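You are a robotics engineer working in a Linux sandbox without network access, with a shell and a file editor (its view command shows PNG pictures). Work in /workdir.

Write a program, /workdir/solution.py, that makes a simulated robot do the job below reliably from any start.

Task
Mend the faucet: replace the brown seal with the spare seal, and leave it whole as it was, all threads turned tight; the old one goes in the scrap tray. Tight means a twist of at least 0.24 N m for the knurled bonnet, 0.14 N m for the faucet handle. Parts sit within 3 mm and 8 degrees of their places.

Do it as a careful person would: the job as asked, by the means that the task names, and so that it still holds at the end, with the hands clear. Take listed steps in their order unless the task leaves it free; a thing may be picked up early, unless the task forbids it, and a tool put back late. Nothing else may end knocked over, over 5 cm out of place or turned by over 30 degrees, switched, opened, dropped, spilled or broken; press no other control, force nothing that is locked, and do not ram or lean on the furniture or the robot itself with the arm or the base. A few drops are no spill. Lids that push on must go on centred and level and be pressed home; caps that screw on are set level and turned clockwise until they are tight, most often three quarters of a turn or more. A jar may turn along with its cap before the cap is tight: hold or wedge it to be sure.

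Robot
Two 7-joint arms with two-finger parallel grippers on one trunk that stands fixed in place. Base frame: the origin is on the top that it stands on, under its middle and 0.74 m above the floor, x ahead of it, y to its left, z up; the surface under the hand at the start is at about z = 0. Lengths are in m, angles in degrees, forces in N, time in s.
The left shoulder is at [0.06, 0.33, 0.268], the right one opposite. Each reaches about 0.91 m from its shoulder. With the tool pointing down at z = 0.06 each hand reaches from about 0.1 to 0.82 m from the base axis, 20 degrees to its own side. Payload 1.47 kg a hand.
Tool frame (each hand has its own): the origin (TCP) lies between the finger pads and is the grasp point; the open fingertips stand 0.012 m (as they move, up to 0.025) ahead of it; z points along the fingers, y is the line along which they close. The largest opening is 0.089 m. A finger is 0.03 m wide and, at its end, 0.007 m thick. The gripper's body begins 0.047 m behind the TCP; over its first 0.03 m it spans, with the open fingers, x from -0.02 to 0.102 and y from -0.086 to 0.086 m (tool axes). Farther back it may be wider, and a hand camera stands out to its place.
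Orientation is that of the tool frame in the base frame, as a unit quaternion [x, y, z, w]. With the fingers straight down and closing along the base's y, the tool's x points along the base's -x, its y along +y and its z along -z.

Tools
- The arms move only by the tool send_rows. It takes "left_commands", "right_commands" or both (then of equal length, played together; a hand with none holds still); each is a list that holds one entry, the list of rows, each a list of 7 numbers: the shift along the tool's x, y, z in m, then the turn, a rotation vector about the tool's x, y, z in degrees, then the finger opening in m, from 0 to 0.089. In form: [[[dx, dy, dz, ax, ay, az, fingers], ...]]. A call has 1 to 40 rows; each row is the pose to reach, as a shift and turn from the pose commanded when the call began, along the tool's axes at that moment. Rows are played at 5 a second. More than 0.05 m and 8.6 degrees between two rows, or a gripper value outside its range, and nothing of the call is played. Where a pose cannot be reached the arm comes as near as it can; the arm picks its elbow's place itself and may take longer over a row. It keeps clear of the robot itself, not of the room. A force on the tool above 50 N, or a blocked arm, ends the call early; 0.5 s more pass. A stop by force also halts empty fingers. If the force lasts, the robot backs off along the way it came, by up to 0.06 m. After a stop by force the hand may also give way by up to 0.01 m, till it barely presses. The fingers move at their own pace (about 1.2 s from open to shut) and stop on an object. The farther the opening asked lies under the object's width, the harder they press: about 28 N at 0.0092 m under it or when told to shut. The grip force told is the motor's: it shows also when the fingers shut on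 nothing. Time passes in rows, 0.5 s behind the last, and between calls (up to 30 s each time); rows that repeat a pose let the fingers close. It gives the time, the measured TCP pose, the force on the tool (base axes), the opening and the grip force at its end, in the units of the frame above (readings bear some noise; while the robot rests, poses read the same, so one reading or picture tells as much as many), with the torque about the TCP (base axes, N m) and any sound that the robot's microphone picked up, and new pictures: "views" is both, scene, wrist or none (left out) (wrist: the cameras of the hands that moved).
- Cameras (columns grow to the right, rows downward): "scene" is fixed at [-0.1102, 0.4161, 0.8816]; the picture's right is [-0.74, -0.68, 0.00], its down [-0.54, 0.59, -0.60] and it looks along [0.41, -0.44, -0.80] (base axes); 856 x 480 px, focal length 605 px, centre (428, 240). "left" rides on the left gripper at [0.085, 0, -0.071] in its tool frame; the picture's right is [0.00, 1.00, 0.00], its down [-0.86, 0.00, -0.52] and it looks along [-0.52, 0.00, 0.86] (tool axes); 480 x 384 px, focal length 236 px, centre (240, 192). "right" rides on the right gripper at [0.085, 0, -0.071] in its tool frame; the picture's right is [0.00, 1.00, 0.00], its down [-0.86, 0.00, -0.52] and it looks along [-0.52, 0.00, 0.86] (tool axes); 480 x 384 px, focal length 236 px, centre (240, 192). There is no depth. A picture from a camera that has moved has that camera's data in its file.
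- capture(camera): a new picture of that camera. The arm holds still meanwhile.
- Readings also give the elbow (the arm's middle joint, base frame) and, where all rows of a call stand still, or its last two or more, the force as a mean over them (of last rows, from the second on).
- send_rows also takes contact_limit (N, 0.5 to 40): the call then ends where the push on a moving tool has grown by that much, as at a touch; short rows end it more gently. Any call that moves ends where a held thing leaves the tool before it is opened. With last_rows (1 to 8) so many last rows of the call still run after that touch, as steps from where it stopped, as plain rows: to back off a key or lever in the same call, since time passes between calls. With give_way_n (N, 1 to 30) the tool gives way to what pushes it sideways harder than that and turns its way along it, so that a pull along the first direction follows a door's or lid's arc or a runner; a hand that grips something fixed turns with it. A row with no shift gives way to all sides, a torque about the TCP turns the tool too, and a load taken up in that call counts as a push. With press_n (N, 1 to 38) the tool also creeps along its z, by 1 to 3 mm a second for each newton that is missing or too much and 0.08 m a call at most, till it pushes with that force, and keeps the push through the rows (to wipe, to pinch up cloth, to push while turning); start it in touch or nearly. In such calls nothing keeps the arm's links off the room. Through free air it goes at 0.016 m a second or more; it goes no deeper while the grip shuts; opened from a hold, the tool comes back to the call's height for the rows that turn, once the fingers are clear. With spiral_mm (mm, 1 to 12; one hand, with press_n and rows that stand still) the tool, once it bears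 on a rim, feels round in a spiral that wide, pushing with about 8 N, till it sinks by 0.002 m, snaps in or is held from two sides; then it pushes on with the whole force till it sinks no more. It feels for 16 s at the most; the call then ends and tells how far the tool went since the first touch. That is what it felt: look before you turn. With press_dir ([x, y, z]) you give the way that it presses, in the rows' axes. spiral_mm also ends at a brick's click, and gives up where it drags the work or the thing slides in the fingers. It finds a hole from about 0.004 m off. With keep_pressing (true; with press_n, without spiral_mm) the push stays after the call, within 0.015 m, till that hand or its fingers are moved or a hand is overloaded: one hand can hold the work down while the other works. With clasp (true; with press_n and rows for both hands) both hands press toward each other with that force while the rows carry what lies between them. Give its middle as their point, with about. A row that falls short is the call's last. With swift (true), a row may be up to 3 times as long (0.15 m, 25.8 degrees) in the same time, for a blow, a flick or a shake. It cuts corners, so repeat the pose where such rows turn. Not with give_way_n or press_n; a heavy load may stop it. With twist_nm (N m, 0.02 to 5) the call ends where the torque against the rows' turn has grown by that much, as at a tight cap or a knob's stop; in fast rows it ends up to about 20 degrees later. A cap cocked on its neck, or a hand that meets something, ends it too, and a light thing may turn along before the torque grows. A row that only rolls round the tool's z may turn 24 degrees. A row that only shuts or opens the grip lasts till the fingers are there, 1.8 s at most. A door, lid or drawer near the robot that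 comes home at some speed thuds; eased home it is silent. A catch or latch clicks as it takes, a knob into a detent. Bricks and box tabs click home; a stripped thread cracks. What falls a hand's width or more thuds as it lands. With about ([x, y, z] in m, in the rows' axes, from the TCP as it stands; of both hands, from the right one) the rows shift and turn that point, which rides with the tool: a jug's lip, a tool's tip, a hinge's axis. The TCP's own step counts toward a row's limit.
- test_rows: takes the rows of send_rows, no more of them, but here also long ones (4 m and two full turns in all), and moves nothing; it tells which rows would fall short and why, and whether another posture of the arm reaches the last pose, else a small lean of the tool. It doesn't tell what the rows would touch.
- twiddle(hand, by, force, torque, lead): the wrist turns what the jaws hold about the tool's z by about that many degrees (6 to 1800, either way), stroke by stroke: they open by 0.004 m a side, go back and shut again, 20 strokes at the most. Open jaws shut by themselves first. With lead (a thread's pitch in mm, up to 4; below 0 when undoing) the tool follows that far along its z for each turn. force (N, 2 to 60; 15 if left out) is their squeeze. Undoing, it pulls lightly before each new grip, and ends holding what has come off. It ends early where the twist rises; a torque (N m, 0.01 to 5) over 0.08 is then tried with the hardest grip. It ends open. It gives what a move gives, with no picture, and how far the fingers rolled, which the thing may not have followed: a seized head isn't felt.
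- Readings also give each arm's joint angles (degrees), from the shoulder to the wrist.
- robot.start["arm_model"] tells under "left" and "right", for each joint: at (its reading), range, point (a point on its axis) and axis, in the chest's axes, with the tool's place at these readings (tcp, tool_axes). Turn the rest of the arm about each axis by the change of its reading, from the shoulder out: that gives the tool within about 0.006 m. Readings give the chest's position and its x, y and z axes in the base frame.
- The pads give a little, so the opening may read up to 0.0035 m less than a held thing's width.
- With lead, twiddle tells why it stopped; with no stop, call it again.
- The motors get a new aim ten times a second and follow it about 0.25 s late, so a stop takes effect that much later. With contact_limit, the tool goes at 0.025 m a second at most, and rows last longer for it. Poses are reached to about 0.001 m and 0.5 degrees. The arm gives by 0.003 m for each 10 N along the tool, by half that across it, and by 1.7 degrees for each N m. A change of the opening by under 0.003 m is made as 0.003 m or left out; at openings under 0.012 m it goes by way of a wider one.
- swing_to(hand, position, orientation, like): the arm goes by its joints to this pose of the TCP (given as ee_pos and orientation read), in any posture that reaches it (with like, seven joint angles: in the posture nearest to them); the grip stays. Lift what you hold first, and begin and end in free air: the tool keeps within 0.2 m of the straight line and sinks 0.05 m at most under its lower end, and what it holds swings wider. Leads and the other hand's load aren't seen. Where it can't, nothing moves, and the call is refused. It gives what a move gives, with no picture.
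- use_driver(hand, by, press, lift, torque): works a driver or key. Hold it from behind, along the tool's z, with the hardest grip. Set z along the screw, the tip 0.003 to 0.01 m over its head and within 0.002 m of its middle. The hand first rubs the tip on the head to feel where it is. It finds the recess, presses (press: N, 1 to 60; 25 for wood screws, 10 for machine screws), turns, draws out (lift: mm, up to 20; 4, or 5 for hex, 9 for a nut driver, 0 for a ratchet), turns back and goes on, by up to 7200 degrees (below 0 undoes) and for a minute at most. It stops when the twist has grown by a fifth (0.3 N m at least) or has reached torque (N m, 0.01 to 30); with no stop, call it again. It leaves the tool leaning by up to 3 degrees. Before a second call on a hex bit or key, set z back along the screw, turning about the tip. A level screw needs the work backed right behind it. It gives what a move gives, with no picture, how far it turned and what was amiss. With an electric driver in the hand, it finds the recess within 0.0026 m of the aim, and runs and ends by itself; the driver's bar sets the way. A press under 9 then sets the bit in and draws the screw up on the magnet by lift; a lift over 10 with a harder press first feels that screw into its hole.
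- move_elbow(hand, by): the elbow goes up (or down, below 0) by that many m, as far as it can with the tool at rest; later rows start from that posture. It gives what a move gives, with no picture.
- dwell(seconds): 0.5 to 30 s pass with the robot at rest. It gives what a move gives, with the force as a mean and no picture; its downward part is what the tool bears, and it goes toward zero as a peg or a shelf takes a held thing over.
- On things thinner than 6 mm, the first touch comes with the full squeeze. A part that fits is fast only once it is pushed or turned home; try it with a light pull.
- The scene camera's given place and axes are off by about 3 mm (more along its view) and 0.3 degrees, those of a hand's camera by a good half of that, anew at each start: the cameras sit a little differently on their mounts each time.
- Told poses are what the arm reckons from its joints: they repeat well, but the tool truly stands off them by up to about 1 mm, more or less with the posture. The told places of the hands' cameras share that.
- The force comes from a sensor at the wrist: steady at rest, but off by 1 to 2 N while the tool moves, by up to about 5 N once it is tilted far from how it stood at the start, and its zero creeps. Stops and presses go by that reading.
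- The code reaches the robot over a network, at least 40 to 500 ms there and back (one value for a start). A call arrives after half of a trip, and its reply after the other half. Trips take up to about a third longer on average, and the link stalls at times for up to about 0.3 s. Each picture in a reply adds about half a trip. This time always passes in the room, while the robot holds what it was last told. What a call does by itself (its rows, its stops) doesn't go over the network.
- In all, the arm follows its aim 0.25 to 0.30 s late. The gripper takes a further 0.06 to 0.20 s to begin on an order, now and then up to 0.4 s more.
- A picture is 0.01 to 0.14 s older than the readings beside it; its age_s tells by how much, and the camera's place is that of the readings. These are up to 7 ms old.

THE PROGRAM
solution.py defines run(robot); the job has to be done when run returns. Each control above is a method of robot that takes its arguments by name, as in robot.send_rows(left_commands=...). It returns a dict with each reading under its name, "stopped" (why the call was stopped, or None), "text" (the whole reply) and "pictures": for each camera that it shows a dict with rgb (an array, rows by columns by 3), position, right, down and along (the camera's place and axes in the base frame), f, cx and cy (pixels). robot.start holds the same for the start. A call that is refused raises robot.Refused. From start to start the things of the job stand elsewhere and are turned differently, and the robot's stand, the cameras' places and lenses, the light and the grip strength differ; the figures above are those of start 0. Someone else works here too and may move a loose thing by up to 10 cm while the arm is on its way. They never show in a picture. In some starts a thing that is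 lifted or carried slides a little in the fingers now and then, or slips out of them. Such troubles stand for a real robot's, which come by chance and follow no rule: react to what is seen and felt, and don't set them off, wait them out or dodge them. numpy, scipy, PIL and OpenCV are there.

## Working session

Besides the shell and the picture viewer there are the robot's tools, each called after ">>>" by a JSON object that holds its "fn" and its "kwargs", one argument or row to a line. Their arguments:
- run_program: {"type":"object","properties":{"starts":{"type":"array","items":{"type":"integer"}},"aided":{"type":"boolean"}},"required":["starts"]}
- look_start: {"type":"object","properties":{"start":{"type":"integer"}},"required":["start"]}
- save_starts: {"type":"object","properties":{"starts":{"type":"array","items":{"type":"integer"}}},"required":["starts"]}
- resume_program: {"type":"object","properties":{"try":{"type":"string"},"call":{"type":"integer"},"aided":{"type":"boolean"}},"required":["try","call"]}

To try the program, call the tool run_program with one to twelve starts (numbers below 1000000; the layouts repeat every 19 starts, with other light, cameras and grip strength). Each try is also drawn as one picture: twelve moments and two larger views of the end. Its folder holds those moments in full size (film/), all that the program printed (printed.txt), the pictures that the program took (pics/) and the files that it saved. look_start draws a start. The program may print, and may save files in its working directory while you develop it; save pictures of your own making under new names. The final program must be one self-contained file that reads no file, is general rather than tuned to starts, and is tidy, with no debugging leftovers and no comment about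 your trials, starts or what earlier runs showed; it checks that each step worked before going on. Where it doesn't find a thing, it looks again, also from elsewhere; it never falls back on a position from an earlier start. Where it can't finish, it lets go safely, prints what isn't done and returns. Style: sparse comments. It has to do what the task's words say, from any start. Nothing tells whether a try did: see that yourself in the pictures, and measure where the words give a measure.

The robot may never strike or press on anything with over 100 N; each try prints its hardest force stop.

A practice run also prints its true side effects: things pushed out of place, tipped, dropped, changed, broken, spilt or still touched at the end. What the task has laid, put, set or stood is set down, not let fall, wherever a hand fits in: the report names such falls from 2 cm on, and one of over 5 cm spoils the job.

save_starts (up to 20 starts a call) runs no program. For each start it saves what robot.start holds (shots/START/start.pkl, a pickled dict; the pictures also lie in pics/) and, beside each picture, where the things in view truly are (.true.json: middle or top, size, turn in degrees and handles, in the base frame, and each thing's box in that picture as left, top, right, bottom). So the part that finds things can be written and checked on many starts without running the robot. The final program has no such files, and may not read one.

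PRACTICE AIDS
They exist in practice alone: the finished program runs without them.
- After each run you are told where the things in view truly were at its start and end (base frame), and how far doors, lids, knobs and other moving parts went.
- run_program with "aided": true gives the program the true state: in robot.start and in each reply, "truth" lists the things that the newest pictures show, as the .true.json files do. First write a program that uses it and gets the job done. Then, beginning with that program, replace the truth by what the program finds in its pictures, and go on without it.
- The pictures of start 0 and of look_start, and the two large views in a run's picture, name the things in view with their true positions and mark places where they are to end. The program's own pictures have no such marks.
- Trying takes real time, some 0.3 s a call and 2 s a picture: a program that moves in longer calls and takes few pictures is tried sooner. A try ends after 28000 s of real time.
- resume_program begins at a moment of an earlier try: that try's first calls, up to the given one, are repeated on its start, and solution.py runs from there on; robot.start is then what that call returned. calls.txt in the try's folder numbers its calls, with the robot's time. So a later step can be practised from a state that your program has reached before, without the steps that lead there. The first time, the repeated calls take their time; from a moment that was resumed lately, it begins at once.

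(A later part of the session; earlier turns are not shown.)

```bash
cd /workdir; ls dev runs; cat dev/build.sh; cat dev/p0_head.py; cat dev/p2_see.py
```

```text
dev:
build.sh
crop.py
data.py
dbg.py
e1.py
e2.py
e3.py
lib.py
mont.py
p0_head.py
p1_hand.py
p2_see.py
p3_job.py
t1.py
vis.py

runs:
002_start1
003_start0
004_start0
005_start0
006_start0
007_start0
008_start0
009_start0
010_start0
011_start0
012_start0
013_start0
014_start0
016_start0
016_start114
016_start133
016_start152
016_start171
016_start19
016_start190
016_start209
016_start38
016_start57
016_start76
016_start95
017_start11
018_start19
019_start0
020_start0
021_start20
021_start21
021_start22
021_start23
021_start24
021_start25
021_start26
021_start27
021_start28
021_start29
021_start30
021_start31
022_start32
022_start33
022_start34
022_start35
022_start36
022_start37
022_start38
023_start21
024_start0
cd /workdir; cat dev/p0_head.py dev/p2_see.py dev/p1_hand.py dev/p3_job.py "$@" > solution.py; python3 -m py_compile solution.py; rm -rf __pycache__
"""Replaces the faucet's brown seal with the spare one and puts the faucet together again."""

from collections import namedtuple
from dataclasses import dataclass

import cv2
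import numpy as np
from scipy import ndimage
from scipy.spatial.transform import Rotation

UP = np.array([0.0, 0.0, 1.0])
OPEN = 0.089
SPINDLE_TOP = 0.116
BOARD_TOP = 0.010
TRAY_SIZE = (0.09, 0.12, 0.02)


@dataclass(frozen=True)
class Part:
    """A round part. Heights count from its own bottom; seat is that bottom's height on the faucet."""

    name: str
    profile: tuple      # (height, radius) pairs
    holes: tuple        # radii of the openings in its bottom and its top
    colour: str
    seat: float
    grip: float         # height of the TCP over its bottom
    torque: float = 0.0

    @property
    def height(self):
        return self.profile[-1][0]

    @property
    def radius(self):
        return max(radius for _, radius in self.profile)

    @property
    def waist(self):
        """The height at which it is widest."""
        return float(np.mean([height for height, radius in self.profile if radius == self.radius]))

    def resting(self, axis):
        """The height of its middle over what it rests on."""
        return self.height / 2 if abs(axis[2]) > 0.5 else self.radius


HANDLE = Part("faucet handle", ((0, 0.0105), (0.016, 0.0108), (0.046, 0.0148), (0.060, 0.0152),
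                                (0.066, 0.0132), (0.070, 0.009)), (0.005, 0), "wood", 0.105, 0.055, 0.21)
BONNET = Part("knurled bonnet", ((0, 0.0173), (0.029, 0.0173), (0.033, 0.0145)), (0.013, 0.0055),
              "chrome", 0.064, 0.034, 0.34)
RING = Part("white pressure ring", ((0, 0.0115), (0.008, 0.0115)), (0.0053, 0.0053), "white", 0.085, 0.0265)
OLD_SEAL = Part("brown seal", ((0, 0.0115), (0.009, 0.0115)), (0.005, 0.005), "dark", 0.076, 0.0265)
SPARE = Part("spare seal", OLD_SEAL.profile, OLD_SEAL.holes, "red", 0.076, 0.0265)

Sighting = namedtuple("Sighting", "score centre axis level")


class Unfinished(Exception):
    """The job cannot go on."""


class Dropped(Exception):
    """The held part has left the fingers."""


def ramp(value, low, high):
    return np.clip((value - low) / (high - low), 0, 1)


def heading(degrees):
    angle = np.radians(degrees)
    return np.stack([np.cos(angle), np.sin(angle), np.zeros_like(angle)], -1)


def bearing(vector):
    return float(np.degrees(np.arctan2(vector[1], vector[0])))


def flat(point):
    return np.array([point[0], point[1], 0.0])


def apart(a, b):
    """The level distance between points."""
    return np.linalg.norm((np.asarray(a) - b)[..., :2], axis=-1)


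def lattice(span, step):
    """Level offsets on a square grid."""
    line = np.arange(-span, span + step / 2, step)
    x, y = np.meshgrid(line, line)
    return np.stack([x.ravel(), y.ravel(), np.zeros(x.size)], -1)


# Seeing

CELL = 0.003
MAP = np.stack(np.meshgrid(np.arange(-0.12, 0.62, CELL), np.arange(-0.6, 0.62, CELL), [0.0], indexing="ij"),
               -1)[:, :, 0]


class View:
    """A wrist picture, its colours taken relative to the table's."""

    def __init__(self, picture):
        self.origin = np.array(picture["position"], float)
        self.axes = np.array([picture["right"], picture["down"], picture["along"]], float)
        self.focal = picture["f"]
        self.middle = np.array([picture["cx"], picture["cy"]]) - 0.5
        self.finger_row = int(picture["cy"] + 0.12 * self.focal)
        tone = np.log(cv2.GaussianBlur(np.asarray(picture["rgb"], np.float32), (0, 0), 0.8) + 8)
        tone -= np.median(tone[:self.finger_row:3, ::3].reshape(-1, 3), 0)
        light, red, yellow = tone.mean(2), tone[..., 0] - tone[..., 1], tone[..., 1] - tone[..., 2]
        self.tone = np.dstack([0.7 * light, red, yellow])
        self.slope = np.stack([cv2.Sobel(self.tone, -1, *order, scale=0.125) for order in ((1, 0), (0, 1))], -1)
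        self.edges = np.sqrt((self.slope ** 2).sum((2, 3)))
        tint = np.hypot(red, yellow)
        self.colours = {
            "red": ramp(red, 0.5, 0.9),
            "wood": np.maximum(ramp(red + yellow, 0.2, 0.5) * ramp(-light, 0.0, 0.3), ramp(tint, 0.6, 0.9)),
            "white": ramp(light, 0.2, 0.55) * ramp(-tint, -0.35, -0.2),
            "dark": ramp(-light, 0.1, 0.5) * ramp(-tint, -0.7, -0.5),
            "chrome": ramp(cv2.blur(self.edges, (3, 3)), 0.03, 0.12) * ramp(-red, -0.45, -0.25),
            "cork": ramp(red + yellow, 0.25, 0.4) * ramp(light, -0.7, -0.4) * ramp(-red, -0.7, -0.55),
        }

    def pixel(self, points):
        local = (points - self.origin) @ self.axes.T
        return self.middle + self.focal * local[..., :2] / np.maximum(local[..., 2:], 1e-3)

    def on_table(self):
        """The point of the table that each pixel shows."""
        rows, columns = np.indices(self.edges.shape)
        rays = np.dstack([columns - self.middle[0], rows - self.middle[1], np.full(rows.shape, self.focal)]) @ self.axes
        return self.origin - rays * self.origin[2] / np.minimum(rays[..., 2:], -1.0)

    @staticmethod
    def read(image, pixels, outside=0.0):
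        grid = np.asarray(pixels, np.float32).reshape(-1, pixels.shape[-2], 2)
        values = cv2.remap(image.astype(np.float32), grid, None, cv2.INTER_LINEAR, borderValue=outside)
        return values.reshape(pixels.shape[:-1])

    def sample(self, image, points, outside=0.0):
        return self.read(image, self.pixel(points), outside)

    def edge_across(self, pixels, normals):
        """How strong an edge runs through these pixels square to the normals, 0 to 1."""
        square = 0
        for channel in range(3):
            dx, dy = (self.read(self.slope[:, :, channel, k], pixels) for k in range(2))
            square = square + (dx * normals[..., 0] + dy * normals[..., 1]) ** 2
        return np.tanh(np.sqrt(square) / 0.12)


def circles(rings, centre, axis):
    """Points on circles given as (offset along the axis, radius)."""
    side = np.cross(axis, UP) if abs(axis[2]) < 0.9 else np.array([1.0, 0.0, 0.0])
    turn = heading(np.arange(0.0, 360.0, 12.0))[:, :2] @ np.array([side, np.cross(axis, side)])
    return np.concatenate([centre + offset * axis + radius * turn for offset, radius in rings])


def contour(pixels, count):
    """Evenly spaced points and outward normals on the hull of these pixels."""
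    hull = cv2.convexHull(pixels.astype(np.float32))[:, 0]
    hull = np.vstack([hull, hull[:1]])
    length = np.r_[0, np.cumsum(np.linalg.norm(np.diff(hull, axis=0), axis=1))]
    marks = np.linspace(0, length[-1], count, endpoint=False)
    points = np.stack([np.interp(marks, length, hull[:, k]) for k in range(2)], -1)
    along = np.roll(points, -1, 0) - np.roll(points, 1, 0)
    return points, along[:, ::-1] * [1, -1] / np.linalg.norm(along, axis=1, keepdims=True)


def likeness(view, part, centre, axis, offsets):
    """Scores the part's outline, colour and hole against the picture, for each offset from centre."""
    half = part.height / 2
    shifts = (view.pixel(centre + offsets) - view.pixel(centre))[:, None]
    points, normals = contour(view.pixel(circles([(h - half, r) for h, r in part.profile], centre, axis)), 48)
    sight = view.origin - centre
    margin = normals * max(1.5, 0.003 * view.focal / np.linalg.norm(sight))
    colour = view.colours[part.colour]
    edge = view.edge_across(points + shifts, normals).mean(1)
    inside, outside = (view.read(colour, points + shifts + sign * margin).mean(1) for sign in (-1, 1))
    facing = sight @ axis / np.linalg.norm(sight)
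    hole = part.holes[int(facing > 0)]
    if hole and abs(facing) > 0.5:
        points, normals = contour(view.pixel(circles([(np.sign(facing) * half, hole)], centre, axis)), 24)
        edge = 0.7 * edge + 0.3 * view.edge_across(points + shifts, normals).mean(1)
    return 0.6 * edge + 0.4 * (inside - outside)


def attitudes(part):
    """The ways in which the part's axis can point when it rests on a flat top."""
    ends_differ = part.holes[0] != part.holes[1]
    lying = list(heading(np.arange(0.0, 360.0 if ends_differ else 180.0, 15.0)))
    return [UP] + ([-UP] if part is BONNET else []) + lying


def fit(part, views, guess, level, axes, span):
    """The best sighting of the part within span of guess, resting at the height level."""

    def best(centre, axis, offsets):
        scores = np.mean([likeness(view, part, centre, axis, offsets) for view in views], 0)
        return Sighting(scores.max(), centre + offsets[scores.argmax()], axis, level)

    offsets = lattice(span, 0.001 + span / 40)
    rough = sorted((best(flat(guess) + UP * (level + part.resting(axis)), axis, offsets) for axis in axes),
                   key=lambda sighting: -sighting.score)
    turns = Rotation.from_euler("z", [0, -3, 3, -6, 6], degrees=True)
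    fine = [best(sighting.centre, axis, lattice(0.002, 0.0002)) for sighting in rough[:4]
            for axis in (turns.apply(sighting.axis) if abs(sighting.axis[2]) < 0.5 else [sighting.axis])]
    return max(fine, key=lambda sighting: sighting.score)


def peaks(evidence, radius, count):
    """Places on the map where the evidence forms a blob of about this radius, strongest first."""
    blobs = (ndimage.gaussian_filter(evidence, 0.6 * radius / CELL)
             - ndimage.gaussian_filter(evidence, 1.6 * radius / CELL))
    tops = (blobs == ndimage.maximum_filter(blobs, 9)) & (blobs > 0.03)
    return MAP[tops][np.argsort(-blobs[tops])[:count]]


def find_faucet(views):
    """The faucet, by its handle standing high over the table."""
    head = MAP + UP * (HANDLE.seat + HANDLE.grip)
    evidence = np.mean([view.sample(view.colours["wood"], head) for view in views], 0) ** 2
    found = [fit(HANDLE, views, place, HANDLE.seat, [UP], 0.015) for place in peaks(evidence, HANDLE.radius, 6)]
    return max(found, key=lambda sighting: sighting.score, default=None)


def find_loose(part, view, guess):
    """The part near guess, on the table or on the cork board."""
    sighting = fit(part, [view], guess, 0.0, attitudes(part), 0.025)
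    around = circles([(0.0, part.radius + 0.006)], flat(sighting.centre) + UP * BOARD_TOP, UP)
    if view.sample(view.colours["cork"], around).mean() > 0.5:
        sighting = fit(part, [view], sighting.centre, BOARD_TOP, attitudes(part), 0.012)
    return sighting


def likely_places(part, views, before):
    """Where the part may lie, by its colour and by what differs from earlier views."""
    evidence = []
    for view, earlier in zip(views, before or [None] * len(views)):
        image = view.colours[part.colour]
        if earlier is not None:
            old = cv2.remap(earlier.tone, *earlier.pixel(view.on_table()).astype(np.float32).transpose(2, 0, 1),
                            cv2.INTER_LINEAR, borderMode=cv2.BORDER_REPLICATE)
            image = (0.3 + 0.7 * image) * ramp(np.linalg.norm(view.tone - old, axis=2), 0.08, 0.25)
        evidence.append(view.sample(image, MAP + UP * min(part.height / 2, part.radius)))
    return peaks(np.mean(evidence, 0), part.radius, 12)


def find_tray(views, near, span):
    """The tray, by the four sides of its rim; axis is the direction of its short side."""
    depth, width, height = TRAY_SIZE

    def best(centre, turn, offsets):
        across, along = heading(np.array([turn, turn + 90.0]))
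        line = np.linspace(-0.38, 0.38, 10)[:, None]
        sides = [(sign * (size / 2 - 0.002) * out + line * length * run, run) for sign in (-1, 1)
                 for size, out, length, run in ((depth, across, width, along), (width, along, depth, across))]
        scores = []
        for view in views:
            rim, floor = [], view.sample(view.edges, centre + offsets[:, None] + lattice(0.016, 0.016) - 0.016 * UP)
            for points, run in sides:
                pixels = view.pixel(centre + offsets[:, None] + points)
                tangent = view.pixel(centre + offsets[:, None] + points + 0.01 * run) - pixels
                normals = tangent[..., ::-1] * [1, -1] / (np.linalg.norm(tangent, axis=-1, keepdims=True) + 1e-6)
                rim.append(np.max([view.edge_across(pixels + k * normals, normals) for k in (-1.5, 0, 1.5)], 0).mean(1))
            scores.append((np.min(rim, 0) + np.mean(rim, 0)) / 2 - np.tanh(floor / 0.12).mean(1))
        scores = np.max(scores, 0)
        return Sighting(scores.max(), centre + offsets[scores.argmax()], across, 0.0)

    centre = np.array([*near[:2], height])
    return max((best(centre, turn, lattice(span, 0.005)) for turn in np.arange(0.0, 180.0, 10.0)),
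               key=lambda sighting: sighting.score)


def bare_room(views):
    """For each cell of the map, how far the bare table reaches round it."""
    bare = np.zeros(MAP.shape[:2], bool)
    for view in views:
        smooth = cv2.GaussianBlur(view.tone, (0, 0), 1.5)
        plain = ((cv2.medianBlur(view.edges, 5) < 0.04) & (np.abs(smooth[..., 0]) < 0.6)
                 & (np.hypot(smooth[..., 1], smooth[..., 2]) < 0.25))
        plain[view.finger_row:] = False
        room = ndimage.distance_transform_edt(view.sample(plain, MAP) > 0.5) * CELL
        bare |= ndimage.distance_transform_edt(room < 0.04) * CELL < 0.04 if room.max() > 0.04 else False
    return ndimage.distance_transform_edt(bare) * CELL
```

```bash
cd /workdir; cat dev/p1_hand.py; cat dev/dbg.py
```

```text
# Moving

def tool_axes(yaw, pitch=0.0):
    """Fingers down, turned by yaw; a positive pitch raises the camera's side."""
    turn = Rotation.from_euler("z", yaw, degrees=True).as_matrix()
    lean = Rotation.from_euler("y", pitch, degrees=True).as_matrix()
    return turn @ np.diag([-1.0, 1.0, -1.0]) @ lean


def tip_reach(opening):
    """How far the fingertips stand ahead of the TCP."""
    return float(np.interp(opening, [0.0, 0.023, 0.035, 0.045, 0.06, 0.089],
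                           [0.025, 0.0253, 0.0246, 0.0236, 0.0214, 0.0124]))


class Hand:
    """One arm. pos, yaw and pitch follow the commanded pose; at and axes are the measured one."""

    def __init__(self, robot, side):
        self.robot, self.side = robot, side
        self.sign = 1 if side == "left" else -1
        self.base = flat(robot.start["arm_model"][side]["point"][0])
        self.part, self.hold, self.parked = None, np.zeros(3), False
        self.read(robot.start)
        self.opening = min(self.width, OPEN)
        self.adopt()

    def read(self, reply):
        self.at = np.array(reply[self.side + "_ee_pos"], float)
        self.axes = Rotation.from_quat(reply[self.side + "_orientation"]).as_matrix()
        self.width = reply[self.side + "_width"]
        self.twist = reply[self.side + "_ft_torque"][2]
        self.roll = reply[self.side + "_joint angles"][6]
        self.stopped = reply["stopped"] or ""

    def adopt(self):
        """Takes the measured pose as the commanded one."""
        self.pos, self.frame = self.at.copy(), self.axes.copy()
        yaw = np.degrees(np.arctan2(-self.axes[0, 1], self.axes[1, 1]))
        wound = bearing(self.at - self.base) + self.sign * (self.roll + 180)
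        self.yaw = yaw + 360 * round((wound - yaw) / 360)
        self.pitch = np.degrees(np.arctan2(self.axes[2, 0], -self.axes[2, 2]))

    def assume(self, pos, yaw, pitch):
        self.pos, self.yaw, self.pitch, self.frame = np.array(pos, float), yaw, pitch, tool_axes(yaw, pitch)

    def unwound(self, yaw, place):
        """The same yaw, brought into the range that the wrist has over this place."""
        outward = bearing(place - self.base)
        return outward + self.sign * ((self.sign * (yaw - outward) + 15) % 360 - 15)

    def row(self, pos, yaw, pitch):
        turn = Rotation.from_matrix(self.frame.T @ tool_axes(yaw, pitch)).as_rotvec(degrees=True)
        angle, wanted = np.linalg.norm(turn), self.yaw - yaw
        if abs(wanted) > 90 and turn[2] * wanted < 0:
            turn *= (angle - 360) / angle
        return [float(v) for v in (*(self.frame.T @ (pos - self.pos)), *turn, self.opening)]

    def steps(self, way, step, turn):
        poses = [np.r_[self.pos, self.yaw, self.pitch]]
        for pose in way:
            last = poses[-1]
            change = np.r_[pose[0], pose[1], pose[2]] - last
            angle = np.hypot(change[3], change[4]) + 0.3
            count = int(np.ceil(max(np.linalg.norm(change[:3]) / step, angle / turn)))
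            poses += [last + change * k / count for k in range(1, count + 1)]
        return [(pose[:3], pose[3], pose[4]) for pose in poses[1:]]

    def reaches(self, way):
        rows = [self.row(*pose) for pose in self.steps(way, 0.25, 45)]
        try:
            return "short" not in self.robot.test_rows(**{self.side + "_commands": [rows]})["text"]
        except self.robot.Refused:
            return False

    def play(self, poses, **options):
        """One call; False if it was stopped or fell short."""
        self.parked = False
        self.read(self.robot.send_rows(**{self.side + "_commands": [[self.row(*pose) for pose in poses]]}, **options))
        arrived = not self.stopped and np.linalg.norm(self.at - poses[-1][0]) < 0.012
        if arrived:
            self.assume(*poses[-1])
        else:
            self.adopt()
        if self.part and ("left the tool" in self.stopped or self.width < min(1.6 * self.part.radius, 0.012)):
            self.part = None
            raise Dropped
        return arrived

    def follow(self, way, step=0.045, turn=8.0, **options):
        """Plays a way of (position, yaw, pitch) poses."""
        poses = self.steps(way, step, turn)
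        return all(self.play(poses[k:k + 40], **options) for k in range(0, len(poses), 40))

    def go(self, pos=None, yaw=None, pitch=None, **options):
        pose = (self.pos if pos is None else pos, self.yaw if yaw is None else yaw,
                self.pitch if pitch is None else pitch)
        return self.follow([pose], **options)

    def to_height(self, height, **options):
        return self.go(flat(self.pos) + height * UP, **options)

    def roll_to(self, yaw):
        return self.go(yaw=yaw, turn=20.0)

    def touch(self, height, force=4.0, step=0.004):
        """Goes straight up or down to this height; True if something stopped it."""
        line, yaw, pitch = flat(self.pos), self.yaw, self.pitch
        if self.to_height(height, step=step, contact_limit=force):
            return False
        if apart(self.at, line) < 0.0015:
            self.assume(line + self.at[2] * UP, yaw, pitch)
        return True

    def settle(self, place, offset=np.zeros(3)):
        """Brings a point of the tool over the place, going by the measured pose."""
        for _ in range(5):
            error = flat(place - self.at - self.axes @ offset)
            if np.linalg.norm(error) < 0.00035:
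                break
            self.go(self.pos + error)

    def way_over(self, pos, yaw, pitch, height):
        """Up to this height, across, and down to pos."""
        up = flat(self.pos) + UP * max(height, self.pos[2])
        return [(up, self.yaw, self.pitch), (flat(pos) + UP * max(height, pos[2]), yaw, pitch), (pos, yaw, pitch)]

    def swing(self, pos, yaw, pitch):
        """A long move through free air that also puts the elbow upright."""
        if self.pos[2] < 0.27:
            self.to_height(0.28)
        pos = np.array(pos, float)
        first = -self.sign * bearing(pos - self.base)
        posture = [first, -10, 0, 125, 0, 65, float(np.clip(self.sign * yaw + first - 180, -170, 170))]
        try:
            self.read(self.robot.swing_to(hand=self.side, position=pos.tolist(), like=posture,
                                          orientation=Rotation.from_matrix(tool_axes(yaw, pitch)).as_quat().tolist()))
        except self.robot.Refused:
            self.go(pos, yaw, pitch)
            return
        self.parked = False
        self.adopt()
        if not self.stopped and abs(self.yaw - yaw) < 2:
            self.assume(pos, yaw, pitch)

    def fingers(self, opening):
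        self.part, self.opening = None, opening
        self.play([(self.pos, self.yaw, self.pitch)] * 3)

    def grip(self, part):
        """Shuts on the part; True if the opening shows that it is this part."""
        soft = part is SPARE
        self.fingers(0.016 if soft else 0.0)
        if soft:
            held = 0.0168 < self.width < 0.0235
        else:
            held = -0.004 < self.width - 2 * part.radius < 0.0015
        self.part = part if held else None
        return held

    def note(self, point):
        """Remembers a point of the held part in the tool's axes."""
        self.hold = self.axes.T @ (point - self.at)

    def held_point(self):
        return self.at + self.axes @ self.hold

    def look(self):
        return View(self.robot.capture(camera=self.side)["pictures"][self.side])


import sys as _sys, pickle as _pk, time as _time
LOG = open("log.txt", "w")
def log(*a):
    print(*a, file=LOG, flush=True)
def _who():
    f=_sys._getframe(2); n=[]
    while f:
        if f.f_code.co_name not in("play","follow","go","<genexpr>","<module>","mend","run","_run_code","_run_module_code","run_path","_run_module_as_main","_w"): n.append(f.f_code.co_name)
        f=f.f_back
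    return "<".join(n[:3])
_read=Hand.read
_last={}
def _r(self,r):
    _read(self,r)
    s=""
    for t in r.get("truth") or []:
        if "scrap" in t["name"] or "leaf" in t["name"] or t["name"].split()[-1] not in("seal","ring","bonnet","handle"): continue
        k=(tuple(t["centre"]),t["tilt"],round(t["yaw"]))
        if _last.get(t["name"])!=k: s+=f" | {t['name'].split()[0][:5]} {[round(v*1000) for v in t['centre']]} y{t['yaw']:.0f} t{t['tilt']}"
        _last[t["name"]]=k
    st=self.stopped.split(": ",1)[-1][:34] if self.stopped else ("SHORT" if "out of reach" in r["text"] else "")
    snd=[l for l in r["text"].split("\n") if "sound" in l.lower() or "heard" in l.lower()]
    yaw=np.degrees(np.arctan2(-self.axes[0,1],self.axes[1,1]))
    log(f"{r['time_s']:.1f} {self.side[0]} {_who()} {np.round(self.at*1000,1).tolist()} y{yaw:.0f} w{self.width*1000:.1f} F{r[self.side+'_wrist_force']} t{self.twist} {st}{' '.join(snd)}{s}")
Hand.read=_r
def _wrap(name,show):
    fn=globals()[name]
    def _w(*a,**k):
        t=_time.process_time(); out=fn(*a,**k); log("  #",name,show(a,out),f"{_time.process_time()-t:.1f}s"); return out
    globals()[name]=_w
_s=lambda o:o and f"{o.score:.2f} {np.round(o.centre*1000,1).tolist()} ax{np.round(o.axis,2).tolist()} lv{o.level}"
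_wrap("find_loose",lambda a,o:a[0].name+" "+_s(o))
_wrap("find_faucet",lambda a,o:_s(o))
_wrap("find_tray",lambda a,o:_s(o))
_wrap("likely_places",lambda a,o:a[0].name+str(np.round(o[:6,:2],3).tolist()))
def _m(name,show):
    fn=getattr(Job,name)
    def _w(*a,**k):
        log("==",name,*[x.name for x in a if isinstance(x,Part)])
        try: out=fn(*a,**k)
        except Dropped: log("== DROPPED in",name); raise
        log("==",name,"->",show(a,out)); return out
    setattr(Job,name,_w)
_m("feel_axis",lambda a,o:o if o is None else np.round(o*1000,2))
_m("feel_top",lambda a,o:round(o*1000,1))
_m("thread_on",lambda a,o:o)
_m("screw_tight",lambda a,o:o)
_m("take",lambda a,o:np.round(a[0].left.hold*1000,2))
_m("shift",lambda a,o:o)
_m("take_off",lambda a,o:o)
_m("put_on",lambda a,o:o)
_m("scrap_seal",lambda a,o:o)
```

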